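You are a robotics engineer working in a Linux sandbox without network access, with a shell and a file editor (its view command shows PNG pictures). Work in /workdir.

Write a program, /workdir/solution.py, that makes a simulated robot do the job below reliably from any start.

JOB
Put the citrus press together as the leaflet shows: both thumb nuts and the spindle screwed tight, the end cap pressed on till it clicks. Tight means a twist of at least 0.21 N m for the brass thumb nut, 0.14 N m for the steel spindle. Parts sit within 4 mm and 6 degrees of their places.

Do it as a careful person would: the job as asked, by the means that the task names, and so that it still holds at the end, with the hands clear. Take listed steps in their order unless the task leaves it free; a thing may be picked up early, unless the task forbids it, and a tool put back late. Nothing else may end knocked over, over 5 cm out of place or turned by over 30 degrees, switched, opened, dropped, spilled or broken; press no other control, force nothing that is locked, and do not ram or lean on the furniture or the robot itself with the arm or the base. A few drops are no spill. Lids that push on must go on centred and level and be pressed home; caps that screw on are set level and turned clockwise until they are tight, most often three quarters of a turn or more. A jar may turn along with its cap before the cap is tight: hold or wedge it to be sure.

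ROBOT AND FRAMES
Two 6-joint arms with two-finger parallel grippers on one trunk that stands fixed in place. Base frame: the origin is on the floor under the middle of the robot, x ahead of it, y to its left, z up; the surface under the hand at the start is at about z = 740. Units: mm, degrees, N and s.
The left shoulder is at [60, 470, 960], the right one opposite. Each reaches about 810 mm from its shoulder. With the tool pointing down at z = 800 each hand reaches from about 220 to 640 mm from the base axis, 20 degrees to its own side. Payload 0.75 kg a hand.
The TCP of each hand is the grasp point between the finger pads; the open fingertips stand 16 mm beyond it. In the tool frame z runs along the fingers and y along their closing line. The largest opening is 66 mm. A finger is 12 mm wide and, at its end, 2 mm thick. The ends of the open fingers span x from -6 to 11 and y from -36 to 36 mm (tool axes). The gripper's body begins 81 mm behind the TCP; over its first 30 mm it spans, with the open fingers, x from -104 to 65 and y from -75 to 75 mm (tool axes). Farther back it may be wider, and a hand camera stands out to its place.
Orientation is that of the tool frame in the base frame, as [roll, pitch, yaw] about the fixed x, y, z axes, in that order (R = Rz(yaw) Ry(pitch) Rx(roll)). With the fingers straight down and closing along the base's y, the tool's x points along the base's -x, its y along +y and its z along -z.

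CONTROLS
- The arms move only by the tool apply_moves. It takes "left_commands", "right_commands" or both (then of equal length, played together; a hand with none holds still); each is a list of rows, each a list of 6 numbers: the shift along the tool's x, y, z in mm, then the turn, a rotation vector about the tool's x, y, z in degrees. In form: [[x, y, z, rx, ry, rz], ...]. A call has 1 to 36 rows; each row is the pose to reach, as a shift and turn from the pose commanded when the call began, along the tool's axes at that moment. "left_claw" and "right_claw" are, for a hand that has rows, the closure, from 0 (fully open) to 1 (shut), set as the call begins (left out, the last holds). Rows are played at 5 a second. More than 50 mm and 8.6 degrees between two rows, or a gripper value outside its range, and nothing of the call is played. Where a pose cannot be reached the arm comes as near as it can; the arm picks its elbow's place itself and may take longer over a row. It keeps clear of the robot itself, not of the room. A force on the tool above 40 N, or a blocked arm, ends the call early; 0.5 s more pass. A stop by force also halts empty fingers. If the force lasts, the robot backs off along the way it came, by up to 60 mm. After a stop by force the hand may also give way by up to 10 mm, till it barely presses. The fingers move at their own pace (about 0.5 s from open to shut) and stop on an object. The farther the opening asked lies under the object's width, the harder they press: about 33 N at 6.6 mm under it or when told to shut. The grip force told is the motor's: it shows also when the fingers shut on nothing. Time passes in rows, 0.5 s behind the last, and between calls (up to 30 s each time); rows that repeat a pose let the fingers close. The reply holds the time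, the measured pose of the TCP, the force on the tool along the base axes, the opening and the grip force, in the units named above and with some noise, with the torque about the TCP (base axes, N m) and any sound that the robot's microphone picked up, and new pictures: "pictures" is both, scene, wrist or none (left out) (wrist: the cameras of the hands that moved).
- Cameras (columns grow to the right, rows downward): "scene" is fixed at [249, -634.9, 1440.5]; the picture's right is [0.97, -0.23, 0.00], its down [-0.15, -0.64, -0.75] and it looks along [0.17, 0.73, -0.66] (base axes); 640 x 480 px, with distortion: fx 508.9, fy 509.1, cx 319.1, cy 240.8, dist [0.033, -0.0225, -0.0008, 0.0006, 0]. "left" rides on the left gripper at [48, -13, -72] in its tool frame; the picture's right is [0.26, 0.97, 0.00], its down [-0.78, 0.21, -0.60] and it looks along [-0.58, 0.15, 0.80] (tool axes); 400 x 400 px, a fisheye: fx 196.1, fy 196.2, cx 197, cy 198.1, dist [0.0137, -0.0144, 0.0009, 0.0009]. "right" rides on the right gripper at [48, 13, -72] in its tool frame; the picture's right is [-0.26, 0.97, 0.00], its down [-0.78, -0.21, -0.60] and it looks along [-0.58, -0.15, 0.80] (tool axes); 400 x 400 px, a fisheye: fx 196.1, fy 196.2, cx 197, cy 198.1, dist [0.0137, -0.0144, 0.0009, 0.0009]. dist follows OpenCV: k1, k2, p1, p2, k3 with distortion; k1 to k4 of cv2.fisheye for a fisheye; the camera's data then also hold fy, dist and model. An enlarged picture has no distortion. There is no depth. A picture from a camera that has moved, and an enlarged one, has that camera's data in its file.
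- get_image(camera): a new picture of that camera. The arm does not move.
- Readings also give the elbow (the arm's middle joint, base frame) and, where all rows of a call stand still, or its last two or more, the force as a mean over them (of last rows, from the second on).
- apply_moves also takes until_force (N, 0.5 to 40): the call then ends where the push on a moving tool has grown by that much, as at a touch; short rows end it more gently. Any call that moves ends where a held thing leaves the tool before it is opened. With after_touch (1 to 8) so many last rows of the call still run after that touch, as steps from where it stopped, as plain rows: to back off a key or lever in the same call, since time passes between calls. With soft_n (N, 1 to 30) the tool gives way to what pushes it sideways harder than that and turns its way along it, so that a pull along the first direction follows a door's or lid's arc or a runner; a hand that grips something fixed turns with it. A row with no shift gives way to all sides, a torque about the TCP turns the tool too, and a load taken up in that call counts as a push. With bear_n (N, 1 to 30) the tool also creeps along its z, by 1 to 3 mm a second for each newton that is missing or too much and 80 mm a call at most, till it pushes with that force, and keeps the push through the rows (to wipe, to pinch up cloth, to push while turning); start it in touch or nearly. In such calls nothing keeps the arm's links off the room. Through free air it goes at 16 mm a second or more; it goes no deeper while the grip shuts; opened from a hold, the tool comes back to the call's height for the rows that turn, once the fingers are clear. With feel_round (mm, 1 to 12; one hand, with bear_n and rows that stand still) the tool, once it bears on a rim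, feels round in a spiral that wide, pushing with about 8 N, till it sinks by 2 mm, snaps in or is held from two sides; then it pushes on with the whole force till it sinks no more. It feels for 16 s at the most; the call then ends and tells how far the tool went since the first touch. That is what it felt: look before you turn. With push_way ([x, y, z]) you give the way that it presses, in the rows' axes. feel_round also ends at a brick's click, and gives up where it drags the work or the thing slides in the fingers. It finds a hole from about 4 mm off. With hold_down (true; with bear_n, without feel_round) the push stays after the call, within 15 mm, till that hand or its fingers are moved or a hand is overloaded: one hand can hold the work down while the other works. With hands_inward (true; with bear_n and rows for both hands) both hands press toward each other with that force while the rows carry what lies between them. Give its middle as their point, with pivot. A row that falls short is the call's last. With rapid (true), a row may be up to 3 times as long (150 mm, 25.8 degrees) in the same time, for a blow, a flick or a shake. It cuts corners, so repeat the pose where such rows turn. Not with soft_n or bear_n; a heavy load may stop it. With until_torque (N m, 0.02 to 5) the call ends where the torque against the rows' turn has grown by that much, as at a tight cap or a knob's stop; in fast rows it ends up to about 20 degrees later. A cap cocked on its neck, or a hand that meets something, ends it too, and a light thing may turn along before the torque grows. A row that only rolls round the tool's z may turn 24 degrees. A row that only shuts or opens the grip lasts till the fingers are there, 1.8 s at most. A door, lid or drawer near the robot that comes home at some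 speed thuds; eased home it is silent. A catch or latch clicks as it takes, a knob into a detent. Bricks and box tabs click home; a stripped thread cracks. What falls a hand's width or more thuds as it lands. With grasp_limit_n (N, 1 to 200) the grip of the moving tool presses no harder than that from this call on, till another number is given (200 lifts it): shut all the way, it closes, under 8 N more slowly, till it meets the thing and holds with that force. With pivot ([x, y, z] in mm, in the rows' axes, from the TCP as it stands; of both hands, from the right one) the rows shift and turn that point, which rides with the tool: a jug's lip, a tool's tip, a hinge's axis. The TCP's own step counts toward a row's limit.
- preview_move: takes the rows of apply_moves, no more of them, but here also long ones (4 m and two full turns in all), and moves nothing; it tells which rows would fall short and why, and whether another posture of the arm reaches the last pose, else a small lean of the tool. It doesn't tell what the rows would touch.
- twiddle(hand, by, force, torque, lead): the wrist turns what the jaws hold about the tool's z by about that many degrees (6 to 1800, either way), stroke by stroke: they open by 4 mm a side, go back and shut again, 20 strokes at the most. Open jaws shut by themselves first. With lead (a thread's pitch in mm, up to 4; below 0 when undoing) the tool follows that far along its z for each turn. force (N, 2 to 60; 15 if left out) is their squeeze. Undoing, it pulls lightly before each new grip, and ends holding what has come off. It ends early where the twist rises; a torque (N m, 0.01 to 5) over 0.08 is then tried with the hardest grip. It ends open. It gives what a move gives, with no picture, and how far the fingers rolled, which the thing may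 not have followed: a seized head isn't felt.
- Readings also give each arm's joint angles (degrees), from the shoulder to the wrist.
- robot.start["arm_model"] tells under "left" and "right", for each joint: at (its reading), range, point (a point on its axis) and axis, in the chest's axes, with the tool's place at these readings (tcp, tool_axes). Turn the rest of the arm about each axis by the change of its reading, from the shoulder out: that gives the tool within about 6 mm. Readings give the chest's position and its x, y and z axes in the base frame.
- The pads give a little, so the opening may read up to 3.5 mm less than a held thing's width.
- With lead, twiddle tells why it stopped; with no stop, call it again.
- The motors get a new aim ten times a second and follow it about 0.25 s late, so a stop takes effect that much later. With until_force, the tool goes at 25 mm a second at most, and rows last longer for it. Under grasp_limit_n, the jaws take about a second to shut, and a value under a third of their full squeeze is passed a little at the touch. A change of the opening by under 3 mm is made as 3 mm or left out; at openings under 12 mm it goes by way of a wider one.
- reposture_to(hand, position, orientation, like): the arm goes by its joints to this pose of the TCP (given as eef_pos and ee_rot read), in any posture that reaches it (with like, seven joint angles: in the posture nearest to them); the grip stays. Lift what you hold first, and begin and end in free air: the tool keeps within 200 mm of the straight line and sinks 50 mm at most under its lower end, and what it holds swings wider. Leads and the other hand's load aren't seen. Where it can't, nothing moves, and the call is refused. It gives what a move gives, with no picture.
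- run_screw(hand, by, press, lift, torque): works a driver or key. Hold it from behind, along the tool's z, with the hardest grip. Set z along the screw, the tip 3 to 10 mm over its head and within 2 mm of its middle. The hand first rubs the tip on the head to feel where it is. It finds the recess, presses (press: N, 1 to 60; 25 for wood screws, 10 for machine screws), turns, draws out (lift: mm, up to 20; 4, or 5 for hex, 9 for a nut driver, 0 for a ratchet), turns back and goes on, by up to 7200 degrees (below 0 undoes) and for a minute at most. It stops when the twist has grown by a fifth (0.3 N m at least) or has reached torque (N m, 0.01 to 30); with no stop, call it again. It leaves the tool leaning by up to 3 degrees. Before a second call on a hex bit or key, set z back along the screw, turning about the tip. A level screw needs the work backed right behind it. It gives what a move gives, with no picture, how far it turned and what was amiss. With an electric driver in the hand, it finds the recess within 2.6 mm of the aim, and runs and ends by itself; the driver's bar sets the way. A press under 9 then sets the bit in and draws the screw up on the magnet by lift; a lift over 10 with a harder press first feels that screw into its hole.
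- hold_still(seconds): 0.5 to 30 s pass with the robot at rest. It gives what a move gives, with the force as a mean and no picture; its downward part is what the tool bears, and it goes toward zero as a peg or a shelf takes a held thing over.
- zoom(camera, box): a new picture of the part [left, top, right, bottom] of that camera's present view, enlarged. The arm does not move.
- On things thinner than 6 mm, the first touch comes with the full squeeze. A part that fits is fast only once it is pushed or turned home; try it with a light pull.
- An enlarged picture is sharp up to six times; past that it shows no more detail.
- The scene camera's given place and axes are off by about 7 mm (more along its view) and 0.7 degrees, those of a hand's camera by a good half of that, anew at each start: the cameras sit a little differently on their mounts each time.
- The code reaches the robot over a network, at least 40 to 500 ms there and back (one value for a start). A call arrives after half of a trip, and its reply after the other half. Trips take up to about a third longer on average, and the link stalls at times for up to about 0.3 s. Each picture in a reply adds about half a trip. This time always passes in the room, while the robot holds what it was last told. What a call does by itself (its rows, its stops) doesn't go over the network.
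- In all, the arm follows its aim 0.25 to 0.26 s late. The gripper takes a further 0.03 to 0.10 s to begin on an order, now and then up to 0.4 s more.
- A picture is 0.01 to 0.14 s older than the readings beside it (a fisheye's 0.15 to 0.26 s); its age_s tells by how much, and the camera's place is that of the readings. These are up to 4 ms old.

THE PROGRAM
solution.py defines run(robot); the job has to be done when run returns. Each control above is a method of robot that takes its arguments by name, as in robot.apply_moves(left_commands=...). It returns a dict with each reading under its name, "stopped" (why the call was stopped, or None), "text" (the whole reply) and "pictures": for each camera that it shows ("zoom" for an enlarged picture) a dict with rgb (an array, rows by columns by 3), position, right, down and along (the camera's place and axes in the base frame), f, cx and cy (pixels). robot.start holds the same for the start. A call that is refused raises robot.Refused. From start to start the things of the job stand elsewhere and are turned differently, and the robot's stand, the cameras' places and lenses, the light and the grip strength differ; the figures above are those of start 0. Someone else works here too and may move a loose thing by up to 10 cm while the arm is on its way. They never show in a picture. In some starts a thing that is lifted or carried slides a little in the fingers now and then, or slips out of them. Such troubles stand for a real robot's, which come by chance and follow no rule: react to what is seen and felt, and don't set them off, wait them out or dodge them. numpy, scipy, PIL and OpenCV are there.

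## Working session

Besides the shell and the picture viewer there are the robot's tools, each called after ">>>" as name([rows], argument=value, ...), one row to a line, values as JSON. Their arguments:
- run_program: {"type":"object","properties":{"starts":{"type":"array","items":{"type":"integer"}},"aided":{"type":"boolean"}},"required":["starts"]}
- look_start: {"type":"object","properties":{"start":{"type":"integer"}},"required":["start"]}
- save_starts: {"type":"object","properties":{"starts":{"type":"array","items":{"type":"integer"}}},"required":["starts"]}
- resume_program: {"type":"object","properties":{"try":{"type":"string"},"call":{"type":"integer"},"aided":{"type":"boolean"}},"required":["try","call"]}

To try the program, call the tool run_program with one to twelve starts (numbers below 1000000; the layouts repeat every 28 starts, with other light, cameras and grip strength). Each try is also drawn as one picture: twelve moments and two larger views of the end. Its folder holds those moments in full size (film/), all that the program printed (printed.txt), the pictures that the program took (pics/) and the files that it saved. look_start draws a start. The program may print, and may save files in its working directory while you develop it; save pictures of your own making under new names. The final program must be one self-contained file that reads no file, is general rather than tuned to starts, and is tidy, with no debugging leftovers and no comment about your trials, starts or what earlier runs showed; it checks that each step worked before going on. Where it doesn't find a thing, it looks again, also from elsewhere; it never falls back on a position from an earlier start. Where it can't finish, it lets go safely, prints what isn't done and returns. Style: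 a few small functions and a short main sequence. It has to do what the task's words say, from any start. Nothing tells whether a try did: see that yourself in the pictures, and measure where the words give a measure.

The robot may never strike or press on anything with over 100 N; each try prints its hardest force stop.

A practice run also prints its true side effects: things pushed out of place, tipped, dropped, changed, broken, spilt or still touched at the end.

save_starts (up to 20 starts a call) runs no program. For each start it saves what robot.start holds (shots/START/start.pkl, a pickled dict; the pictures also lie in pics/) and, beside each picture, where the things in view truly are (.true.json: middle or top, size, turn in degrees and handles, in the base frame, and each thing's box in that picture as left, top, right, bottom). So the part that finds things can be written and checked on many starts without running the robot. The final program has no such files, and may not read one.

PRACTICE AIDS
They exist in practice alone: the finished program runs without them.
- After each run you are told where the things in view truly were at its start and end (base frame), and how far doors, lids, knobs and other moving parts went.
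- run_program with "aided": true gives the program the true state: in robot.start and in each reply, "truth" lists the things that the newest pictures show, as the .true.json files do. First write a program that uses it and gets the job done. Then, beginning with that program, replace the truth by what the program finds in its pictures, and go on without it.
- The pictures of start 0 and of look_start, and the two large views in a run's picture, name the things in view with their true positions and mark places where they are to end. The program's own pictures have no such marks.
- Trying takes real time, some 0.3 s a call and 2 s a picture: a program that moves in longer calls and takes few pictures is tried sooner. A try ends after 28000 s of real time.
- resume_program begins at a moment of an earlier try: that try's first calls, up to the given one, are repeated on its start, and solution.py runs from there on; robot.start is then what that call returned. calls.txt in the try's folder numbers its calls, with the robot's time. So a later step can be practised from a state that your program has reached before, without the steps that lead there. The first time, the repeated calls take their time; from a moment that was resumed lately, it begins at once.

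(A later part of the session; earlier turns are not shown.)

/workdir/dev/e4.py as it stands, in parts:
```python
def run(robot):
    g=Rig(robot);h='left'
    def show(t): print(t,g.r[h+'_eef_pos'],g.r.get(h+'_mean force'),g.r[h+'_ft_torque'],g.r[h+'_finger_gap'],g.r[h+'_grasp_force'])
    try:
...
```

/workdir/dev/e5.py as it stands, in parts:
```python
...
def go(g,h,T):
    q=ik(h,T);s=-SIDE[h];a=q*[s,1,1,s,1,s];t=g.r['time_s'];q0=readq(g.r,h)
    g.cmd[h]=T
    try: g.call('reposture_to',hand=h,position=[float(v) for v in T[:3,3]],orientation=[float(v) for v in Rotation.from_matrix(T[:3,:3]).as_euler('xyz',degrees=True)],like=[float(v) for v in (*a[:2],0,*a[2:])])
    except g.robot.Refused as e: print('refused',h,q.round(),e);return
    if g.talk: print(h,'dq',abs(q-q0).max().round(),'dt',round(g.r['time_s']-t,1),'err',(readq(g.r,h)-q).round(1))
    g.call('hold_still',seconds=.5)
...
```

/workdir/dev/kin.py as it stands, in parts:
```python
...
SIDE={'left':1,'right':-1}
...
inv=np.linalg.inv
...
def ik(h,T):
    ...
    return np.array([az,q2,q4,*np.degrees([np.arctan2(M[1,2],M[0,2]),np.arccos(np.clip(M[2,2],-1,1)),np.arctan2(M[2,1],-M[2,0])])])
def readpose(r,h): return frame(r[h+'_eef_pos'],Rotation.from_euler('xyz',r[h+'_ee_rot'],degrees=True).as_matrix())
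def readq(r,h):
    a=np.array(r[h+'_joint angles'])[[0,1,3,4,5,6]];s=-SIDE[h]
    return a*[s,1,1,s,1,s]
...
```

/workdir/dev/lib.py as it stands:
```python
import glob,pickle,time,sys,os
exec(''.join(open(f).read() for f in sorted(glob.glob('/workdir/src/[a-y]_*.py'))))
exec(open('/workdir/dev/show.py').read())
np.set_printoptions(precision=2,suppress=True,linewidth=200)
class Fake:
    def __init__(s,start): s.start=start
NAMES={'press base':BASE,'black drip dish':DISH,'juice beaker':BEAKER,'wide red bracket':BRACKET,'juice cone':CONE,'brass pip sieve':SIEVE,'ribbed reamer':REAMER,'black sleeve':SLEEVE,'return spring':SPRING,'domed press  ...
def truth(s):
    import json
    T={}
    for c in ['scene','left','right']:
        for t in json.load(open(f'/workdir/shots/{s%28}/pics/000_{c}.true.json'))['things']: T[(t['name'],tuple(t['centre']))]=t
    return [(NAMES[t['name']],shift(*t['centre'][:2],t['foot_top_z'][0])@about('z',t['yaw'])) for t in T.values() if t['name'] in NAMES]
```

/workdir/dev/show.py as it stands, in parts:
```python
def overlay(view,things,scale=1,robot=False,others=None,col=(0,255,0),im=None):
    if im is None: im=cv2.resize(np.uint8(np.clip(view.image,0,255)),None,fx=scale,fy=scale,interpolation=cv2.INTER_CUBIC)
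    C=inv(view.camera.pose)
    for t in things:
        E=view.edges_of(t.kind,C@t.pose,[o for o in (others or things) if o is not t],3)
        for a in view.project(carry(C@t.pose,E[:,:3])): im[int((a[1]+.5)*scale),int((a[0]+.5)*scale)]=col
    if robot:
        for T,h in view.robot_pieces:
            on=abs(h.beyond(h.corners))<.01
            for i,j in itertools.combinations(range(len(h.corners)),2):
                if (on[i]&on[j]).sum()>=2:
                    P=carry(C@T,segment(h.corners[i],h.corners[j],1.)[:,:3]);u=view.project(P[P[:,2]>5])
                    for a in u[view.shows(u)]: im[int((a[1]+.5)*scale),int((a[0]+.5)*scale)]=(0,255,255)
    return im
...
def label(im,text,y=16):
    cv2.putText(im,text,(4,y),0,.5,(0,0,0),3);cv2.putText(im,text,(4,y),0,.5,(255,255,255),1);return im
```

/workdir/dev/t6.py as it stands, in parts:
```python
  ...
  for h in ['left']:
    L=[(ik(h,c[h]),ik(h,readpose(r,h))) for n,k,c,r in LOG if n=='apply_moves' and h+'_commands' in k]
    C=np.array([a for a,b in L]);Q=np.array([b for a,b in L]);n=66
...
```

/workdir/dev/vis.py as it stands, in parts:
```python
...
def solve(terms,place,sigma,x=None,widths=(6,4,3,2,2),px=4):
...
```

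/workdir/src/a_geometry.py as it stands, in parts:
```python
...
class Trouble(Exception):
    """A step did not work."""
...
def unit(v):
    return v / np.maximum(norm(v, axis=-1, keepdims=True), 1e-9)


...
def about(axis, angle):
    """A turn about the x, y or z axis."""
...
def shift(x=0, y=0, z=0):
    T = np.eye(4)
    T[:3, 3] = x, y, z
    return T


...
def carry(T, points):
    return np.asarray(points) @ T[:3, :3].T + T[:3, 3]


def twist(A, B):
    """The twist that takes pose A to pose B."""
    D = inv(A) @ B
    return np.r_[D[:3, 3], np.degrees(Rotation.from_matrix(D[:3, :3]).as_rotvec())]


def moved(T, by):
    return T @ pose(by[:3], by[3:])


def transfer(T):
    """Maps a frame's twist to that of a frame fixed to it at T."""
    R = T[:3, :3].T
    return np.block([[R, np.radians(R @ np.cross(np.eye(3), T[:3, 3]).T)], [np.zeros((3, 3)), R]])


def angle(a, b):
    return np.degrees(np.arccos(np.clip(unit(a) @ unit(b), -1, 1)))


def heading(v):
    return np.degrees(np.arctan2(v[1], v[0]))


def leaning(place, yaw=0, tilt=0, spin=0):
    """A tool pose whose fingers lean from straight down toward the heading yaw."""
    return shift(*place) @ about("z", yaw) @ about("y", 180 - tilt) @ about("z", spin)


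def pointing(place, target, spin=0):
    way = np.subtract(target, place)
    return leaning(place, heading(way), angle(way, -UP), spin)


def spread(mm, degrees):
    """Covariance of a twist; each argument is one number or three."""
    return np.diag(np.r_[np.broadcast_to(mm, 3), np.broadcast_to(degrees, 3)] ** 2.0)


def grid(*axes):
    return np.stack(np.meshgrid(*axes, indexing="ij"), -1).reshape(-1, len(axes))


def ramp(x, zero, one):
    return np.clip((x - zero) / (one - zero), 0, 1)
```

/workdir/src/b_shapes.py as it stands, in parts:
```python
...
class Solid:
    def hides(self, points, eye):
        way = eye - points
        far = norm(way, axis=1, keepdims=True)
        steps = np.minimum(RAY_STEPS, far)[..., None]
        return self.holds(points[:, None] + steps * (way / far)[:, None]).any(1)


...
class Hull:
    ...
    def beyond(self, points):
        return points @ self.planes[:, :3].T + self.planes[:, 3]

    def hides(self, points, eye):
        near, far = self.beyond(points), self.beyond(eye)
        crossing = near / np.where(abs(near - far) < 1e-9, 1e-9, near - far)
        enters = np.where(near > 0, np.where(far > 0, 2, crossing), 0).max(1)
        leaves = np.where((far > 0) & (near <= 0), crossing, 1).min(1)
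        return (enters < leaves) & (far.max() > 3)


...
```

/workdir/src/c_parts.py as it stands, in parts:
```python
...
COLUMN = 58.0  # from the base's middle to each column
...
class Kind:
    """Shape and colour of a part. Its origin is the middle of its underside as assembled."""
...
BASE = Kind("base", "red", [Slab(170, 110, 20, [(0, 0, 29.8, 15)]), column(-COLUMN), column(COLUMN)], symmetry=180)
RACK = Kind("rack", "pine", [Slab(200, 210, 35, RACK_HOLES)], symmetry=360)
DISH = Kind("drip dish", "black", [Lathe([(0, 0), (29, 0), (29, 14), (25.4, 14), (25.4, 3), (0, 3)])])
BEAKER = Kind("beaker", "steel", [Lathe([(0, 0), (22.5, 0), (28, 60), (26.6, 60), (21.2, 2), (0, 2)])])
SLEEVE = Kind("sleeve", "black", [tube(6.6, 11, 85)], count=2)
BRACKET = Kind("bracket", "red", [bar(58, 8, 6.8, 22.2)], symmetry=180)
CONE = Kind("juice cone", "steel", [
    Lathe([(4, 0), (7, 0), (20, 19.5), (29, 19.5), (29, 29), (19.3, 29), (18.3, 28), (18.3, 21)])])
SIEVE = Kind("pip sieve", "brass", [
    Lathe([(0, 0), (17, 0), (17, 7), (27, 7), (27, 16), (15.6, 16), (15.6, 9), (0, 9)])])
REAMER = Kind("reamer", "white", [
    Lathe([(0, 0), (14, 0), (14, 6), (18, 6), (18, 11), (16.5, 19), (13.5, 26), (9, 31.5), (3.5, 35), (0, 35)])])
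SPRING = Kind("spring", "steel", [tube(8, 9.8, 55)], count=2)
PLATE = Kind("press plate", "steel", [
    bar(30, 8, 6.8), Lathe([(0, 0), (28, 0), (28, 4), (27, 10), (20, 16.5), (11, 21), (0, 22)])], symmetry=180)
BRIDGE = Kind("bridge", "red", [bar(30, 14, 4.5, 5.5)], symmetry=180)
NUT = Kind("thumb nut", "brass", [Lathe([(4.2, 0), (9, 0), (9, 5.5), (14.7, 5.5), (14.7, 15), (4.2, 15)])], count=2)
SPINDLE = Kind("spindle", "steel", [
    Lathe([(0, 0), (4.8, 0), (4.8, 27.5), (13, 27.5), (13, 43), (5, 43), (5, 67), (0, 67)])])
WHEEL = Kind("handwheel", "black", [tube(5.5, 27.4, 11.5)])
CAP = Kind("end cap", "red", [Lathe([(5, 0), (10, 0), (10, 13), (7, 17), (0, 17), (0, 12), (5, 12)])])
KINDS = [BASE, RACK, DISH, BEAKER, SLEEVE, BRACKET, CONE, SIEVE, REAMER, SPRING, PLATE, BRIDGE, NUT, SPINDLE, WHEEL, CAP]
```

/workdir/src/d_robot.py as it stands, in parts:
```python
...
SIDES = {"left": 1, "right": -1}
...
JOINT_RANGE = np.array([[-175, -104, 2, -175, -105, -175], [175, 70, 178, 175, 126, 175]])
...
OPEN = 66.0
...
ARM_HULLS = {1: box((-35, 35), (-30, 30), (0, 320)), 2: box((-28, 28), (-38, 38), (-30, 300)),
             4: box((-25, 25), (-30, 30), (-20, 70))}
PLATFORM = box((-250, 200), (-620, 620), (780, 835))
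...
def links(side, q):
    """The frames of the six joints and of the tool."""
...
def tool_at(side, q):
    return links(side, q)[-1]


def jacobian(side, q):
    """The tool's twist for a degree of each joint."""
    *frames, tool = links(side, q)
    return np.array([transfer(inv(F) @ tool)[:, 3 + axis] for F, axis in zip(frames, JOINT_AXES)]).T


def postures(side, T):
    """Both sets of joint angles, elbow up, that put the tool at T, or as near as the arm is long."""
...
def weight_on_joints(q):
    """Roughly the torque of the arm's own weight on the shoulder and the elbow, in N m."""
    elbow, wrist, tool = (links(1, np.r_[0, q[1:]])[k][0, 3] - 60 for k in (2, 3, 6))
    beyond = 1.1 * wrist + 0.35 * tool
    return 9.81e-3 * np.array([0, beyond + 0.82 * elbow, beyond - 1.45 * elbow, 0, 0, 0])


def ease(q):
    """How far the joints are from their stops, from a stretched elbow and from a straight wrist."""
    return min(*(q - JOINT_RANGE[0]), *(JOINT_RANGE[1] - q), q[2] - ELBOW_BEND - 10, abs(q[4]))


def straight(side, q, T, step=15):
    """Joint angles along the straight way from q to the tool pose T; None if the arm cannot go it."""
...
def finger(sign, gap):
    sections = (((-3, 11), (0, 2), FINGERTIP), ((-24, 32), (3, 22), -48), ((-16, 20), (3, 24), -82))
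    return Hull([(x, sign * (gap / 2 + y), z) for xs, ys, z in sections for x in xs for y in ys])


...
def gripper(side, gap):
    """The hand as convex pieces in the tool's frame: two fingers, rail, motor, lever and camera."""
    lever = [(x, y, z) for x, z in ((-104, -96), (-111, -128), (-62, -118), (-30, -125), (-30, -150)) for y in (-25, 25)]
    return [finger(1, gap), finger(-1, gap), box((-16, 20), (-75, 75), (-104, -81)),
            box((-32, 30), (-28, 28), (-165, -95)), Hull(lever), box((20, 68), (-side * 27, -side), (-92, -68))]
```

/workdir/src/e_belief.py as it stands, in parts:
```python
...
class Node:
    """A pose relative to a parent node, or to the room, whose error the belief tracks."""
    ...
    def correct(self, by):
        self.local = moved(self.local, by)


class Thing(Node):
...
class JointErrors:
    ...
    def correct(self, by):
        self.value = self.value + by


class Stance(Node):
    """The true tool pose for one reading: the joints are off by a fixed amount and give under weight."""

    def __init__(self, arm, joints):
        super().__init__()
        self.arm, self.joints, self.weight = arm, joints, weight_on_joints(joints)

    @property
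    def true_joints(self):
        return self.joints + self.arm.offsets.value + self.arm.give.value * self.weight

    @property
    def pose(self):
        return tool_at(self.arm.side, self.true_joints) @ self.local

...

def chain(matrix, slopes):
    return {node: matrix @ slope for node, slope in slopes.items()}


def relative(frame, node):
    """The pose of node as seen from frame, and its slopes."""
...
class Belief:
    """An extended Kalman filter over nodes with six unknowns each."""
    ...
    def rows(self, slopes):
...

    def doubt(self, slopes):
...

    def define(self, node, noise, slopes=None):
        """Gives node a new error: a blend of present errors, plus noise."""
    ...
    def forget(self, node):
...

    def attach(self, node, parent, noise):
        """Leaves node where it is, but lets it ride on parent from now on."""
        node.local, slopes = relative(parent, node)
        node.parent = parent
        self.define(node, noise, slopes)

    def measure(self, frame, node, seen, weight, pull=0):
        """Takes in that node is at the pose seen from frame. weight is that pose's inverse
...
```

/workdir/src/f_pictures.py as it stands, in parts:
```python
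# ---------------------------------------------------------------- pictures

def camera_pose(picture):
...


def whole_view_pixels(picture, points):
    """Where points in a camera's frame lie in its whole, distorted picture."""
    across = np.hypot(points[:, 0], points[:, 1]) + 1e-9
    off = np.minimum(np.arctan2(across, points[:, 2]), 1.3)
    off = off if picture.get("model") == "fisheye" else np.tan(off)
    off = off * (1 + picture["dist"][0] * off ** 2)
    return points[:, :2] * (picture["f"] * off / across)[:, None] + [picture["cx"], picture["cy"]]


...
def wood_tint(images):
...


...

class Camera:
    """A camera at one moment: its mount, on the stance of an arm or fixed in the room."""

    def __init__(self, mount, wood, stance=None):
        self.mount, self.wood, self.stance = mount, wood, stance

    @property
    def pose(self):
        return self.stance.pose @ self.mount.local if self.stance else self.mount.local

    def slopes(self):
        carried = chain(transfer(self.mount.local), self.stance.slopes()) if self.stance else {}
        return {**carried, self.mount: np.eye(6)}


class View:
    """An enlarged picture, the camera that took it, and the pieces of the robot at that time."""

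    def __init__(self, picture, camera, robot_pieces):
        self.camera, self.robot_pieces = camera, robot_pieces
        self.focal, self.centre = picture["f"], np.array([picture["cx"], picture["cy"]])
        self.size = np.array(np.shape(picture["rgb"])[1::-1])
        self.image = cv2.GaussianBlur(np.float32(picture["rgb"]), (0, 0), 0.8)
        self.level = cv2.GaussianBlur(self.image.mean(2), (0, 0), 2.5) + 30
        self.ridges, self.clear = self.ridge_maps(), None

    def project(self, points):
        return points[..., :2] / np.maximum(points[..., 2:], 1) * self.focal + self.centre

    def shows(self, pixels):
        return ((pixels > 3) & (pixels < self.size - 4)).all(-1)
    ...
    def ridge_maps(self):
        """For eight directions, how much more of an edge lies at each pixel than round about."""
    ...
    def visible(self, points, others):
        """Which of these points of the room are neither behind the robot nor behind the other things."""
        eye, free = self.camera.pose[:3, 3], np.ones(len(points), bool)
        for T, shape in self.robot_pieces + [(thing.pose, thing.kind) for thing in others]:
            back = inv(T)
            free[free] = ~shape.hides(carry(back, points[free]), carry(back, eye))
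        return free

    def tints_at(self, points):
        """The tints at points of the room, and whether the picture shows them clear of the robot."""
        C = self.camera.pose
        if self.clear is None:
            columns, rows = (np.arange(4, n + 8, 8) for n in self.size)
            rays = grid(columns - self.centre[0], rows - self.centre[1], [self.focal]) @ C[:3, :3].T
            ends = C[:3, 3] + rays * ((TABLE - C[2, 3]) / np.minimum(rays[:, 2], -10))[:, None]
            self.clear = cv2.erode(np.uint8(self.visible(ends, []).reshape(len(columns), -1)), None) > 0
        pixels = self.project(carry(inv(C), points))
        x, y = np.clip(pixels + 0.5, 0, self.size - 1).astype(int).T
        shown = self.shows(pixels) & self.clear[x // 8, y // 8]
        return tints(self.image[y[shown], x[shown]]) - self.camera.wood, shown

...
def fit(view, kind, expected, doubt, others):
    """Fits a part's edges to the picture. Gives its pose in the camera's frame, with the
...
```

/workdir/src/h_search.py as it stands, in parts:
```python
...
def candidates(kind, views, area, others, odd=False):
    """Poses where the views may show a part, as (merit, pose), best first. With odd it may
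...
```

```bash
cd /workdir && python3 - <<'E'
def sub(f,a,b,n=1):
    s=open(f).read(); assert s.count(a)>=1,(f,a); open(f,'w').write(s.replace(a,b) if n==0 else s.replace(a,b,n))
f='src/e_belief.py'
sub(f,'''    def __init__(self, arm, joints):
        super().__init__()
        self.arm, self.joints, self.weight = arm, joints, weight_on_joints(joints)

    @property
    def true_joints(self):
        return self.joints + self.arm.offsets.value + self.arm.give.value * self.weight
''','''    def __init__(self, arm, reading):
        super().__init__()
        self.arm, self.reading, self.weight = arm, reading, weight_on_joints(reading)

    @property
    def joints(self):
        return self.reading + self.arm.offsets.value + self.arm.give.value * self.weight
''')
sub(f,"self.true_joints","self.joints",0)
sub(f,'''    def attach(self''','''    def loosen(self, node, noise):
        self.define(node, noise, {node: np.eye(6)})

    def attach(self''')
sub(f,'''def chain(matrix''','''def about_point(noise, T):
    """The noise of a node's twist, given as that of a frame at T on the node."""
    return transfer(inv(T)) @ noise @ transfer(inv(T)).T


def chain(matrix''')
f='src/f_pictures.py'
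s=open(f).read()
a=s.index("class Camera:"); b=s.index("    def project(self")
s=s[:a]+'''class Camera:
    """A hand's camera at one moment."""

    def __init__(self, arm):
        self.arm, self.stance = arm, arm.stances[-1]

    @property
    def pose(self):
        return self.stance.pose @ self.arm.mount.local

    def slopes(self):
        return {**chain(transfer(self.arm.mount.local), self.stance.slopes()), self.arm.mount: np.eye(6)}


class View:
    """An enlarged picture, the camera that took it, and how the arms stood at that time."""

    def __init__(self, picture, arm):
        self.camera, self.arms = Camera(arm), [(each.stances[-1], each.gap) for each in (arm, arm.other)]
        self.focal, self.centre = picture["f"], np.array([picture["cx"], picture["cy"]])
        self.size = np.array(np.shape(picture["rgb"])[1::-1])
        self.image = cv2.GaussianBlur(np.float32(picture["rgb"]), (0, 0), 0.8)
        self.level = cv2.GaussianBlur(self.image.mean(2), (0, 0), 2.5) + 30
        self.ridges, self.clear = self.ridge_maps(), None

    def robot_pieces(self):
        pieces = [piece for stance, gap in self.arms for piece in arm_pieces(stance.arm.side, stance.joints, gap)]
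        return pieces + [(np.eye(4), PLATFORM)]

'''+s[b:]
s=s.replace("self.robot_pieces + [","self.robot_pieces() + [").replace("self.camera.wood","self.camera.arm.wood")
s=s.replace('''    off = np.minimum(np.arctan2(across, points[:, 2]), 1.3)
    off = off if picture.get("model") == "fisheye" else np.tan(off)
    off = off * (1 + picture["dist"][0] * off ** 2)
''','''    off = np.minimum(np.arctan2(across, points[:, 2]), 1.3)
''').replace("its whole, distorted picture","its whole fisheye picture")
s=s.replace('''            back = inv(T)
            free[free] = ~shape.hides(carry(back, points[free]), carry(back, eye))
''','''            back = inv(T)
            free[free] = ~shape.hides(carry(back, points[free]), carry(back, eye))
''')
open(f,'w').write(s)
open('src/d_robot.py','a').write('''

def arm_pieces(side, q, gap):
    """The whole arm as (pose, hull) pairs, the hand's first."""
    frames = links(side, q)
    return [(frames[6], hull) for hull in gripper(side, round(gap))] + [(frames[k], ARM_HULLS[k]) for k in ARM_HULLS]
''')
E
cat > src/g_arm.py <<'E'
# ---------------------------------------------------------------- the arms

STANCE_DOUBT = spread(0.7, 0.12)
SAG = np.array([0, -0.8, -0.4, 0, 0, 0])  # a joint's command lies this far from its reading,
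PLAY = np.array([0.1, 0.55, 0.3, 0.1, 0.1, 0.1])  # and this much farther ahead while it moves


def read_pose(reply, name):
    turn = Rotation.from_euler("xyz", reply[name + "_ee_rot"], degrees=True).as_rotvec()
    return pose(reply[name + "_eef_pos"], np.degrees(turn))


class Arm:
    """One arm. Its pose and joints are the true ones, as far as these are known."""

    def __init__(self, world, name):
        self.world, self.name, self.side = world, name, SIDES[name]
        belief, start = world.belief, world.robot.start
        self.signs = np.array([-self.side, 1, 1, -self.side, 1, -self.side])
        self.offsets = belief.define(JointErrors(), spread(3, 3))
        self.give = belief.define(JointErrors(), spread((0, 0.08, 0.08), 0))
        self.given_mount = inv(read_pose(start, name)) @ camera_pose(start["pictures"][name])
        self.mount = belief.define(Node(self.given_mount), spread(3, 0.4))
        self.wood = wood_tint([start["pictures"][name]["rgb"]])
        self.stances, self.held = [], None
        self.read(start)
        self.lose_command()

    @property
    def other(self):
        return next(arm for arm in self.world.arms if arm is not self)

    @property
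    def pose(self):
        return self.stances[-1].pose

    @property
    def joints(self):
        return self.stances[-1].joints

    @property
    def reading(self):
        return self.stances[-1].reading

    def slopes(self):
        return self.stances[-1].slopes()

    def read(self, reply):
        self.gap = reply[self.name + "_finger_gap"]
        self.stand(np.delete(reply[self.name + "_joint angles"], 2) * self.signs, read_pose(reply, self.name))

    def stand(self, reading, read):
        """Starts a new stance where the tool has moved. Its error is like the last one's if that is near."""
        J = jacobian(self.side, reading) * np.repeat([1, 3], 3)[:, None]
        miss = twist(tool_at(self.side, reading), read) * np.repeat([1, 3], 3)
        reading = reading + np.linalg.solve(J.T @ J + 0.5 * np.eye(6), J.T @ miss)
        change = abs(reading - self.reading).max() if self.stances else np.inf
        if change > 0.02:
            kept, stance = np.exp(-change / 25), Stance(self, reading)
            slopes = {last: kept * np.eye(6) for last in self.stances[-1:]}
            for last in slopes:
                stance.correct(kept * twist(np.eye(4), last.local))
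            self.stances.append(self.world.belief.define(stance, (1 - kept ** 2) * STANCE_DOUBT, slopes))
        if len(self.stances) > 10:
            self.world.belief.forget(self.stances.pop(0))

    def lose_command(self):
        """After the robot has set the command by itself, it can only be guessed."""
        self.command, self.trail = self.reading + SAG, np.zeros(6)

    def play(self, commands, **options):
        """Plays commanded joint angles as rows."""
        for first in range(0, len(commands), 36):
            start, part = tool_at(self.side, self.command), commands[first:first + 36]
            options[self.name + "_commands"] = [twist(start, tool_at(self.side, q)).tolist() for q in part]
            reply = self.world.call("apply_moves", **options)
            self.command = part[-1]
            if reply["stopped"]:
                self.lose_command()
                raise Trouble(f"the {self.name} arm was stopped: {reply['stopped']}")

    def go(self, T, step=20, gain=1.0):
        """Moves the tool straight to T, or by a share of the way."""
        T = moved(self.pose, gain * twist(self.pose, T)) @ inv(self.stances[-1].local)
        path = straight(self.side, self.joints, T, step)
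        if path is None:
            raise Trouble(f"the {self.name} arm cannot go there in a straight line")
        commands, origin = [], self.command - self.trail - self.joints
        for before, q in zip([self.joints] + path, path):
            self.trail = np.clip(self.trail + 3 * (q - before), -PLAY, PLAY)
            commands.append(origin + q + self.trail)
        self.play(commands + commands[-1:])

    def swing(self, q):
        """Moves joint by joint to q."""
        self.trail = PLAY * np.sign(q - self.joints)
        command = Stance(self, q).joints
        command = 2 * q - command + SAG + self.trail
        T, like = tool_at(self.side, command), np.insert(command * self.signs, 2, 0)
        reply = self.world.call("reposture_to", hand=self.name, position=T[:3, 3].tolist(), like=like.tolist(),
                                orientation=Rotation.from_matrix(T[:3, :3]).as_euler("xyz", degrees=True).tolist())
        self.command = command
        if reply["stopped"]:
            self.lose_command()
            raise Trouble(f"the {self.name} arm was stopped: {reply['stopped']}")
        self.play([command])

    def open(self, gap):
        self.play([self.command] * 3, **{self.name + "_claw": 1 - min(gap, OPEN) / OPEN})

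    def zoom(self, points):
        """A view of these points; None if they lie outside the camera's picture."""
        whole = self.world.robot.start["pictures"][self.name]
        size = np.array(np.shape(whole["rgb"])[1::-1])
        pixels = whole_view_pixels(whole, carry(inv(Camera(self).pose), points))
        low, high = np.clip(pixels.min(0), 0, size), np.clip(pixels.max(0), 0, size)
        if min(high - low) < 8:
            return None
        half = size * np.clip(max((high - low) / size), 1 / 6, 0.6) / 2
        middle = np.clip((low + high) / 2, half + 10, size - half - 10)
        reply = self.world.robot.zoom(camera=self.name, box=[int(v) for v in (*(middle - half), *(middle + half))])
        picture = reply["pictures"]["zoom"]
        self.stand(self.reading, camera_pose(picture) @ inv(self.given_mount))
        return View(picture, self)
E
cat > src/i_world.py <<'E'
# ---------------------------------------------------------------- looking

BALL = np.vstack([np.eye(3), -np.eye(3), unit(grid(*[[-1.0, 1.0]] * 3))])


class World:
    """The robot, the things on the table, and what is known of both."""

    def __init__(self, robot):
        self.robot, self.belief, self.things, self.base = robot, Belief(), [], None
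        self.table = self.belief.define(Node(shift(z=TABLE)), spread((0, 0, 0.5), (0.03, 0.03, 0)))
        self.arms = [Arm(self, name) for name in SIDES]

    def call(self, control, **arguments):
        try:
            reply = getattr(self.robot, control)(**arguments)
        except self.robot.Refused as refusal:
            raise Trouble(f"{control} was refused: {refusal}") from refusal
        for arm in self.arms:
            arm.read(reply)
        return reply

    def settle(self, thing, T, mm=2.0, degrees=2.0):
        """Notes that a thing lies at about T. If that is upright on the table, it stands flat on it."""
        flat = T[2, 2] > 0.995 and abs(T[2, 3] - TABLE) < 2
        if flat:
            T = shift(*T[:2, 3], TABLE) @ about("z", heading(T[:2, 0]))
        thing.parent, thing.local = self.table, shift(z=-TABLE) @ T
        noise = spread((mm, mm, 0.1), (0.1, 0.1, degrees)) if flat else spread(mm, 2 * degrees)
        self.belief.define(thing, about_point(noise, shift(*thing.kind.bounds.middle)))
        if thing not in self.things:
            self.things.append(thing)

    def sight(self, view, thing, extra=spread(0.3, 0.3)):
        expected, slopes = relative(view.camera, thing)
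        others = [other for other in self.things if other is not thing]
        return fit(view, thing.kind, expected, 2 * self.belief.doubt(slopes) + extra, others)

    def refine(self, view, thing):
        """Corrects the belief by the thing's edges in this view. Tells whether they were found;
        None if too little of it shows to tell."""
        seen = self.sight(view, thing)
        if seen is None:
            return None
        if seen.found < 0.45 or seen.surprise > 5:
            return False
        self.belief.measure(view.camera, thing, seen.pose, seen.weight, seen.pull)
        return True

    def examine(self, arm, centre, radius):
        """Looks at a spot and refines all that shows there: {thing: whether it was found}."""
        view = arm.zoom(centre + radius * BALL)
        near = [thing for thing in self.things
                if thing.kind.bounds.beyond(carry(inv(thing.pose), centre)).max() < 1.3 * radius]
        return {thing: self.refine(view, thing) for thing in near} if view else {}
E
cat > src/j_ways.py <<'E'
# ---------------------------------------------------------------- ways through the room

MARGINS = [1, 1, 5, 5, 5, 4, 15, 15, 10, 3]  # for the arm's pieces, and for what it holds
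POSTS = {"left": (330, 370, 1070), "right": (330, -210, 1070)}


class Room:
    """What one arm has to keep clear of just now."""

    def __init__(self, arm, ignored=None):
        self.arm = arm
        things = [thing for thing in arm.world.things if thing not in (arm.held, ignored)]
        self.clouds = [(carry(thing.pose, thing.kind.skin), 0) for thing in things]
        self.clouds += [(carry(T, hull.skin), 25) for T, hull in arm_pieces(-arm.side, arm.other.joints, OPEN)]
        self.middles = np.array([(cloud.min(0) + cloud.max(0)) / 2 for cloud, _ in self.clouds])
        self.radii = np.array([norm(np.ptp(cloud, axis=0)) / 2 + berth for cloud, berth in self.clouds])
        self.leaflet = max([680] + [thing.middle[0] + thing.kind.radius + 10 for thing in arm.world.things])

    def gaps(self, q, opening):
        """What is left, beyond the margins, between each piece of the arm and all that is near it."""
        pieces, held, gaps = arm_pieces(self.arm.side, q, opening), self.arm.held, []
        pieces += [(pieces[0][0] @ held.local, held.kind.bounds)] if held else []
        for (T, hull), margin in zip(pieces, MARGINS):
            corners, back = carry(T, hull.corners), inv(T)
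            heights = corners[:, 2] - TABLE
            found = [heights.min(), self.leaflet - (corners[:, 0] - 0.45 * heights).max(),
                     PLATFORM.beyond(corners).max(1).min()]
            apart = norm(self.middles - carry(T, hull.middle), axis=1) - self.radii - hull.radius
            for cloud, berth in itertools.compress(self.clouds, apart < 30):
                found.append(hull.beyond(carry(back, cloud)).max(1).min() - berth)
            gaps += [gap - margin for gap in found]
        return np.array(gaps)

    def is_free(self, start, end, least):
        count = int(abs(end - start).max() / 2.5) + 1
        return all(self.gaps(q, self.arm.gap).min() >= least for q in np.linspace(start, end, count + 1)[1:])


def routes(start, end):
    """Ever more roundabout ways between two sets of joint angles."""
    yield [start, end]
    chance = np.random.default_rng(0)
    for lift in (10, 20, 35):
        raised = [q - [0, min(lift, q[1] + 90), 0, 0, 0, 0] for q in (start, end)]
        yield from ([start, *via, end] for via in (raised[:1], raised[1:], raised))
    for _ in range(30):
        via = (start + end) / 2 + chance.uniform(-1, 1, 6) * [35, 25, 25, 50, 40, 50] - [0, 20, 0, 0, 0, 0]
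        yield [start, np.clip(via, JOINT_RANGE[0] + 15, JOINT_RANGE[1] - 15), end]


def travel(arm, goal):
    """Takes the arm through free air to these joint angles."""
    if abs(goal - arm.joints).max() < 2:
        return
    room = Room(arm)
    at_ends = min(room.gaps(q, arm.gap).min() for q in (arm.joints, goal))
    for least in (min(20, at_ends - 2), min(5, at_ends - 2)):
        for route in routes(arm.joints, goal):
            if all(room.is_free(a, b, least) for a, b in itertools.pairwise(route)):
                for q in route[1:]:
                    arm.swing(q)
                return
    raise Trouble(f"no free way for the {arm.name} arm")


def facing(arm, place, target, spins=(0, 180)):
    """The easiest joint angles that turn the camera on the target, with the hand at place."""
    poses = [pointing(place, target, spin) @ about("y", 18) for spin in spins]
    return max((q for T in poses for q in postures(arm.side, T)), key=lambda q: min(ease(q), 35) - 0.1 * norm(q[3:]))


def stand_by(arm):
    """Takes the arm to its post, from where it watches the press."""
    base = arm.world.base
    travel(arm, facing(arm, POSTS[arm.name], base.middle + 20 * UP if base else (520, 20, 800)))
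E
cat > src/k_survey.py <<'E'
# ---------------------------------------------------------------- getting to know the table

# Places of the left hand, the spots it faces and its spin; the right hand's are their mirror images.
OUTLOOKS = [((400, 270, 1130), (470, 270, TABLE), 0), ((540, 330, 1090), (480, 180, TABLE), 0),
            ((420, 100, 1090), (470, 100, TABLE), 0)]
BASE_LOOKS = [((330, 130, 1070), 80), ((380, 260, 1050), 170), ((520, 280, 1060), -70)]
TILE = 200


def tiles(arm, area):
    """Views of those squares of the area that lie well before the arm's camera."""
    counts = np.ceil(np.ptp(area, axis=0) / TILE).astype(int)
    half, eye = np.ptp(area, axis=0) / counts / 2, inv(Camera(arm).pose)
    views = []
    for middle in grid(*[np.linspace(a + h, b - h, n) for (a, b), h, n in zip(area.T, half, counts)], [TABLE]):
        if angle(carry(eye, middle), UP) < 52 and norm(carry(eye, middle)) < 620:
            views.append(arm.zoom(middle + grid(*[(-h - 15, h + 15) for h in half], (0, 50))))
    return [view for view in views if view]


def fit_freely(view, T):
    """The best fit of the base near T, where the camera's own pose is off by some degrees."""
    sightings, seen = [], inv(view.camera.pose) @ T
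    for roll in range(-8, 9, 2):
        guess = pose(turn=roll * unit(seen[:3, 3])) @ seen
        for degrees in ((4, 4, 1.5), 1):
            sighting = fit(view, BASE, guess, about_point(spread(10, degrees), inv(guess)), [])
            guess = sighting.pose if sighting else guess
        sightings += [sighting] if sighting and sighting.count > 150 else []
    return max(sightings, key=lambda sighting: sighting.found, default=None)


def lock_on(arm):
    """Finds the base with this arm's camera, and so ties the camera to it. Tells whether it did."""
    world = arm.world
    for _, T in candidates(BASE, tiles(arm, WHOLE_TABLE), WHOLE_TABLE, [])[:3]:
        view = arm.zoom(carry(T, 1.15 * BASE.bounds.corners))
        seen = view and fit_freely(view, T)
        if seen and seen.found > 0.55:
            if world.base is None:
                world.base = Thing(BASE)
                world.settle(world.base, T, 30, 10)
            half_turn = about("z", 180 * (world.base.pose[:3, 0] @ T[:3, 0] < 0))
            weight = transfer(half_turn) @ seen.weight @ transfer(half_turn)
            world.belief.measure(view.camera, world.base, seen.pose @ half_turn, weight)
            return True
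    return False


def calibrate(arm):
    """Looks at the base from all round. Gives the views of the table taken on the way."""
    world, mirror, views, locked = arm.world, np.array([1, arm.side, 1]), [], False
    for place, target, spin in OUTLOOKS:
        travel(arm, facing(arm, place * mirror, target * mirror, [spin]))
        locked = locked or lock_on(arm)
        if locked:
            world.examine(arm, world.base.middle, 130)
        views += tiles(arm, WHOLE_TABLE)
    if not locked:
        raise Trouble("the base was not found")
    for place, spin in BASE_LOOKS:
        travel(arm, facing(arm, place * mirror, world.base.middle, [spin * arm.side]))
        world.examine(arm, world.base.middle, 130)
    arm.wood = wood_tint([view.image for view in views])
    stand_by(arm)
    return views
E
python3 - <<'E'
import pickle,numpy as np
exec(open('/workdir/dev/kin.py').read())
st,L=pickle.load(open('/workdir/runs/008_start3/log.pkl','rb'))
D=[]
for n,k,c,r in L:
    if n=='hold_still':
        for h in SIDE:
            q=ik(h,c[h])
            if q is not None: D.append(q-readq(r,h))
np.set_printoptions(precision=2,suppress=True);print(np.median(D,0),np.std(D[4:],0))
E
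```

```text
[-0.02 -0.21 -0.26  0.08  0.14  0.06] [0.18 0.37 0.38 0.46 0.21 0.31]
```

```bash
cd /workdir && python3 - <<'E'
def sub(f,a,b,n=1):
    s=open(f).read(); assert s.count(a)>=1,(f,a); open(f,'w').write(s.replace(a,b) if n==0 else s.replace(a,b,n))
f='src/g_arm.py'
sub(f,'''SAG = np.array([0, -0.8, -0.4, 0, 0, 0])  # a joint's command lies this far from its reading,
PLAY = np.array([0.1, 0.55, 0.3, 0.1, 0.1, 0.1])  # and this much farther ahead while it moves
''','''SAG = 0.1  # a joint hangs below its command by this much for each N m,
PLAY = np.array([0.1, 0.55, 0.3, 0.1, 0.1, 0.1])  # and trails it by this much while it moves
''')
sub(f,"self.reading + SAG, np.zeros(6)","self.reading - SAG * self.stances[-1].weight, np.zeros(6)")
sub(f,'''        command = Stance(self, q).joints
        command = 2 * q - command + SAG + self.trail
''','''        command = q - self.offsets.value - (self.give.value + SAG) * weight_on_joints(q) + self.trail
''')
sub('src/c_parts.py',"KINDS = [BASE, RACK, DISH, BEAKER, SLEEVE, BRACKET, CONE, SIEVE, REAMER, SPRING, PLATE, BRIDGE, NUT, SPINDLE, WHEEL, CAP]",
"LOOSE = [RACK, BRACKET, BRIDGE, PLATE, WHEEL, DISH, SIEVE, BEAKER, CONE, REAMER, SLEEVE, NUT, CAP, SPRING, SPINDLE]")
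open('src/k_survey.py','a').write('''

def missing(world):
    kinds = [thing.kind for thing in world.things]
    return [kind for kind in LOOSE for _ in range(kind.count - kinds.count(kind))]


def search(world, views, area):
    """Adds to the known things those missing ones that the views show in the area."""
    for odd in (False, True):
        for kind in missing(world):
            merit, T = (candidates(kind, views, area, world.things, odd) + [(0, None)])[0]
            if merit > 0.38:
                thing = Thing(kind)
                world.settle(thing, T)
                for view in views:
                    world.refine(view, thing)


def survey(world):
    for arm in world.arms:
        arm.swing(arm.joints - [0, 12, 0, 0, 0, 0])
    for arm in world.arms:
        stand_by(arm)
    search(world, [view for arm in world.arms for view in calibrate(arm)], WHOLE_TABLE)
''')
E
cat > src/l_grasps.py <<'E'
# ---------------------------------------------------------------- choosing a grasp

# A way to hold a part: its width there, how far down the fingers may reach, the tilts of the
# tool in order of preference, and how far from the middle.
Grip = namedtuple("Grip", "width low tilts off", defaults=[0])
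GRIPS = {DISH: [Grip(58, 6.5, (0, 25, 35))], BEAKER: [Grip(56, 46, (0, 25, 35, 50))],
         SLEEVE: [Grip(22, 60, (0, 35, 55, 62))], CONE: [Grip(58, 21, (0, 25, 35, 45))],
         BRACKET: [Grip(58, 1.5, (0,)), Grip(58, 1.5, (25, 33), 35), Grip(58, 1.5, (25, 33), 48)],
         SIEVE: [Grip(54, 8.5, (0, 25, 35))], REAMER: [Grip(36, 7.5, (0, 25, 35))],
         SPRING: [Grip(19.6, 36, (0, 35, 55))], PLATE: [Grip(56, 1.5, (0, 25))], BRIDGE: [Grip(30, 2.5, (0, 25))],
         NUT: [Grip(29.4, 6, (0, 25, 38))], SPINDLE: [Grip(26, 29, (0, 25, 40, 55))],
         WHEEL: [Grip(54.8, 2, (0, 25, 35))], CAP: [Grip(20, 2.5, (0, 25, 35, 50))]}
PAD = shift(2, 0, 11)  # the spot of the tool that comes on the part's axis
HOVER = 90

Visit = namedtuple("Visit", "cost frame above")
Plan = namedtuple("Plan", "cost arm grip hold pick place")


def holds(kind):
    """The tool's poses on a part, as (cost, grip, pose)."""
    for rank, grip in enumerate(GRIPS[kind]):
        for tilt, spin in itertools.product(grip.tilts, (0, 180)):
            if tilt or not spin:
                T = leaning((-grip.off, 0, 0), 0, tilt, spin) @ inv(PAD if tilt else shift(z=11))
                lowest = carry(T, finger(1, grip.width).corners)[:, 2].min()
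                yield rank / 2 + tilt / 30, grip, shift(z=grip.low - lowest) @ T


def opening_for(grip):
    return min(grip.width + 16, OPEN)


def turns_of(kind, T):
    """The frames that leave a part at T as it is."""
    first = 0 if kind.symmetry else heading(UP @ T[:3, :3] + [1e-3, 0, 0])
    return [T @ about("z", first + turn) for turn in range(0, 360, kind.symmetry or 15)]


def best_visit(room, frames, hold, opening, rise):
    """Of the part's frames, the one on which the hand can best come straight down by rise."""
    side, options, best = room.arm.side, [], None
    for frame in frames:
        for q in postures(side, frame @ hold):
            path = ease(q) > 0 and straight(side, q, shift(z=rise) @ frame @ hold, 25)
            worst = min(map(ease, [q] + path)) if path else 0
            if worst > 4:
                options.append((2 * ramp(worst, 30, 0) ** 2 + norm(q[3:]) / 300, frame, [q] + path))
    for cost, frame, path in sorted(options, key=lambda option: option[0]):
        if best and cost > best.cost:
            break
        crowding = 0
        for q in path:
            gaps = room.gaps(q, opening)
            crowding = max(crowding, (ramp(gaps, 12, 0) ** 2).sum() + 100 * (gaps.min() < 0))
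            if crowding > 100:
                break
        if crowding < 100 and (best is None or cost + crowding / 2 < best.cost):
            best = Visit(cost + crowding / 2, frame, path[-1])
    return best


def plan_move(thing, goal, rise, arms):
    """The best way for one of the arms to take a thing and put it at goal from rise above; or None."""
    plans = []
    for arm in arms:
        here, there = Room(arm), Room(arm, thing)
        for cost, grip, hold in holds(thing.kind):
            opening = opening_for(grip)
            place = best_visit(there, turns_of(thing.kind, goal), hold, opening, rise)
            pick = place and best_visit(here, turns_of(thing.kind, thing.pose), hold, opening, HOVER)
            if pick:
                plans.append(Plan(cost + pick.cost + place.cost, arm, grip, hold, pick, place))
    return min(plans, key=lambda plan: plan.cost, default=None)
E
cat > dev/dbg.py <<'E'
import pickle,time,os,sys,base64,zlib,traceback
np.set_printoptions(precision=2,suppress=True,linewidth=200)
DBG={'t':0,'n':0,'truth':[],'log':[],'pics':True,'t0':time.time()}
def say(*a): print('%6.1f #%d'%(DBG['t'],DBG['n']),*a,flush=True)
_call=World.call
def call(self,control,**k):
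    before=[(a.command.copy(),a.reading.copy()) for a in self.arms]
    r=_call(self,control,**k);DBG['n']+=1;DBG['t']=r['time_s'];DBG['r']=r
    DBG['log'].append((control,k,before,{x:y for x,y in r.items() if x not in('pictures','truth')}))
    if r['stopped']: say(control,'STOPPED',r['stopped'])
    if r.get('sound') or 'ound' in r['text']: say('SOUND',[l for l in r['text'].split('\n') if 'ound' in l])
    return r
World.call=call
_zoom=Arm.zoom
def zoom(self,points):
    v=_zoom(self,points)
    if v: DBG['n']+=1;v.n=DBG['n'];DBG['view']=v
    return v
Arm.zoom=zoom
_sight=World.sight
def sight(self,view,thing,*a):
    s=_sight(self,view,thing,*a);DBG['seen']=s;return s
World.sight=sight
_refine=World.refine
def refine(self,view,thing):
    P=thing.pose;ok=_refine(self,view,thing);s=DBG['seen']
    if s and 'notes' in DBG: DBG['notes'].append('%s%s %.2f n%d s%.1f'%('' if ok else 'X ',thing.kind.name.split()[-1],s.found,s.count,s.surprise))
    return ok
World.refine=refine
_examine=World.examine
def examine(self,arm,centre,radius):
    DBG['notes']=[];DBG['view']=None;r=_examine(self,arm,centre,radius);v=DBG['view']
    say('  look',arm.name[0],'r%d'%radius,'; '.join(DBG.pop('notes')))
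    if v and DBG['pics']:
        im=overlay(v,list(r),others=self.things,robot=DBG.get('robot',False));label(im,'#%d %s'%(v.n,arm.name[0]));cv2.imwrite('v%04d.jpg'%v.n,im[...,::-1],[1,92])
    return r
World.examine=examine
def checkpoint(world,name):
    r=world.robot;world.robot=None
    pickle.dump((world,DBG['n']),open('ck_%s.pkl'%name,'wb'));world.robot=r;say('CHECKPOINT',name)
def restore(robot,blob):
    world,n=pickle.loads(zlib.decompress(base64.b85decode(blob)));world.robot=robot;DBG['n']=n;return world
Kind.__reduce__=lambda s:(kind_named,(s.name,))
def kind_named(n): return [k for k in LOOSE+[BASE] if k.name==n][0]
def show_things(world):
    say(' '.join('%s(%.0f,%.0f,%.0f%s)'%(t.kind.name.split()[-1][:5],*t.middle[:2],t.pose[2,3]-TABLE,',T%.0f'%angle(t.pose[:3,2],UP) if t.pose[2,2]<.999 else '') for t in world.things),'MISSING',[k.name for k in missing(world)])
def finish():
    pickle.dump(DBG['log'],open('log.pkl','wb'));say('real %.0f s cpu %.0f s'%(time.time()-DBG['t0'],time.process_time()))
E
sed -i 's/view.robot_pieces:/view.robot_pieces():/' dev/show.py
cat > dev/x1.py <<'E'
def run(robot):
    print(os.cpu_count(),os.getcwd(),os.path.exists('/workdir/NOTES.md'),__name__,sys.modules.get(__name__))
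    world=World(robot);DBG['robot']=True
    try:
        survey(world);show_things(world)
        for a in world.arms: say(a.offsets.value,a.give.value,twist(a.given_mount,a.mount.local))
        checkpoint(world,'survey')
    except Exception: traceback.print_exc(file=sys.stdout)
    finish()
E
cat > mk.sh <<'E'
#!/bin/bash
# mk.sh [dev files]: builds solution.py
cd /workdir
if [ $# = 0 ]; then cat src/[a-z]_*.py > solution.py; else cat src/[a-z]_*.py dev/show.py dev/dbg.py "$@" > solution.py; fi
python3 -c "exec(open('solution.py').read())" && wc -l solution.py
E
chmod +x mk.sh; for f in src/*.py; do python3 - "$f" <<'E'
import sys
s=open(sys.argv[1]).read().rstrip('\n')+'\n\n\n';open(sys.argv[1],'w').write(s)
E
done; ./mk.sh dev/x1.py; cat > dev/u3.py <<'E'
exec(open('/workdir/dev/lib.py').read())
st=pickle.load(open('/workdir/shots/1/start.pkl','rb'));w=World(Fake(st))
for k,T in truth(1):
    t=Thing(k);w.settle(t,T)
    if k is BASE:w.base=t
for a in w.arms:
    m=np.array([1,a.side,1])
    q=facing(a,POSTS[a.name],w.base.middle);print('post',q,ease(q));a.stances[-1].reading=q
    for p,t,s in OUTLOOKS: q=facing(a,p*m,t*m,[s]);print(q,ease(q),norm(tool_at(a.side,q)[:3,3]-p*m))
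    for p,s in BASE_LOOKS: q=facing(a,p*m,w.base.middle,[s*a.side]);print(q,ease(q),norm(tool_at(a.side,q)[:3,3]-p*m))
STEPS = [(DISH, 0, 15), (BEAKER, 0, 18), (SLEEVE, -COLUMN, 20), (SLEEVE, COLUMN, 20), (BRACKET, 0, 105), (CONE, 0, 93.5), (SIEVE, 0, 115.5), (REAMER, 0, 125.5), (SPRING, -COLUMN, 113),(SPRING, COLUMN, 113), (PLATE, 0, 168), (BRIDGE, 0, 206.5), (NUT, -COLUMN, 220.5),(NUT, COLUMN, 220.5), (WHEEL, 0, 236)]
done=[]
for k,x,z in STEPS:
    t=[t for t in w.things if t.kind is k and t not in done][0];t0=time.time();goal=w.base.pose@shift(x,0,z)
    p=plan_move(t,goal,max(260-z,50),w.arms)
    print(k.name,'%.1fs'%(time.time()-t0),p and (round(p.cost,2),p.arm.name,p.grip.off,'tilt %.0f'%angle(p.hold[:3,2],-UP),p.pick.above,p.place.above))
    t.parent=None;t.local=goal;done.append(t)
E
python3 dev/u3.py
```

```text
1335 solution.py
post [  0.31 -26.01 119.95 -32.15  72.69  70.71] 53.314055646750575
[-28.58  14.48  57.61  -4.11 114.74 -30.07] 11.264657576378909 5.684341886080802e-14
[-13.59  38.09  26.45  -7.48 116.23  94.95] 5.223167445912679 1.1368683772161603e-13
[-43.18  47.62  11.23  -8.57 128.06 -48.07] -10.0 25.877672868865314
[-65.18  15.19  73.47  30.98  95.19  15.36] 30.80712365853428 8.038873388460929e-14
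[ -15.79  -18.13  128.2   -61.39   41.01 -105.35] 41.00589194745125 2.7847474288855413e-13
[-11.8   54.35  11.23 -39.57 133.77  15.55] -10.0 19.01033303426247
post [ 31.17 -17.39 115.7   31.61  52.24 -52.24] 52.24038682147859
[ 28.58  14.48  57.61   4.11 114.74  30.07] 11.264657576378909 5.684341886080802e-14
[ 13.59  38.09  26.45   7.48 116.23 -94.95] 5.223167445912679 1.1368683772161603e-13
[ 43.18  47.62  11.23   8.57 128.06  48.07] -10.0 25.877672868865314
[ 56.85 -13.22 117.15 -25.74  27.59 -61.63] 27.58559411780329 1.1368683772161603e-13
[  3.72  -4.11 131.88  93.62  71.32  61.97] 46.12317204771375 5.684341886080802e-14
[  4.37  42.8   42.71  57.84 114.03 -20.11] 11.967568835075113 0.0
drip dish 0.8s (np.float64(3.55), 'left', 0, 'tilt 35', array([ -9.45,  35.64,  84.27, -32.16,  33.21,  53.54]), array([-52.46,  17.17,  80.4 ,  31.28,  64.  , -63.83]))
beaker 0.8s (np.float64(3.05), 'left', 0, 'tilt 35', array([-16.54,  46.81,  55.29,   7.12,  43.42, -12.2 ]), array([-52.46,  16.62,  73.65,  29.72,  70.29, -59.81]))
sleeve 0.5s None
sleeve 1.0s (np.float64(3.13), 'right', 0, 'tilt 62', array([ 35.46,  37.89,  84.16, -85.59, -21.58,  73.16]), array([  61.82,   28.77,   65.69,  132.93,  -36.85, -124.24]))
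bracket 0.1s (np.float64(4.61), 'left', 48, 'tilt 33', array([ -0.12,  35.98,  83.88, -36.48,  66.29, 108.8 ]), array([-25.88,  13.94,  85.35, -31.47,  67.25,  71.07]))
juice cone 1.5s (np.float64(3.75), 'left', 0, 'tilt 0', array([-60.16,  58.45,  31.46,  -0.  ,  90.09,   5.84]), array([-41.73,  37.87,  37.36,  -0.  , 104.76,  16.27]))
pip sieve 0.6s (np.float64(5.04), 'left', 0, 'tilt 35', array([ -64.32,   53.38,   50.95,  -23.55,   47.1 , -137.56]), array([-52.81,  16.87,  81.35,  31.55,  63.62, 115.47]))
reamer 0.7s None
spring 0.4s None
spring 0.4s (np.float64(2.53), 'right', 0, 'tilt 55', array([ 47.9 ,   5.54, 142.36,  48.26, -28.66, -28.95]), array([ 46.23,  32.1 ,  60.53,  37.77,  43.16, -48.33]))
press plate 0.1s (np.float64(2.04), 'left', 0, 'tilt 0', array([-24.75,  12.58, 117.36,  -0.  ,  50.05,  63.25]), array([-41.73,  36.3 ,  43.98,  -0.  ,  99.72,  46.27]))
bridge 0.1s (np.float64(1.64), 'left', 0, 'tilt 0', array([-28.17,  -0.15, 135.1 ,  -0.  ,  45.05,  49.83]), array([-41.73,  36.35,  43.68,  -0.  ,  99.96,  46.27]))
thumb nut 1.4s (np.float64(2.21), 'left', 0, 'tilt 25', array([-58.57,  21.36, 105.88,  30.48,  40.75, -72.83]), array([-35.38,   7.5 ,  88.81,  -3.75,  58.93,   8.85]))
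thumb nut 0.9s (np.float64(3.28), 'left', 0, 'tilt 38', array([-20.15,  43.4 ,  71.08, -42.53,  59.93,  92.1 ]), array([-42.52,  16.19,  81.13, -13.1 ,  46.45,  21.42]))
handwheel 1.5s (np.float64(2.46), 'left', 0, 'tilt 0', array([-45.1 ,  18.16, 108.41,   0.  ,  53.42, -79.1 ]), array([-41.73,  38.73,  34.43,   0.  , 106.84,   1.27]))
```

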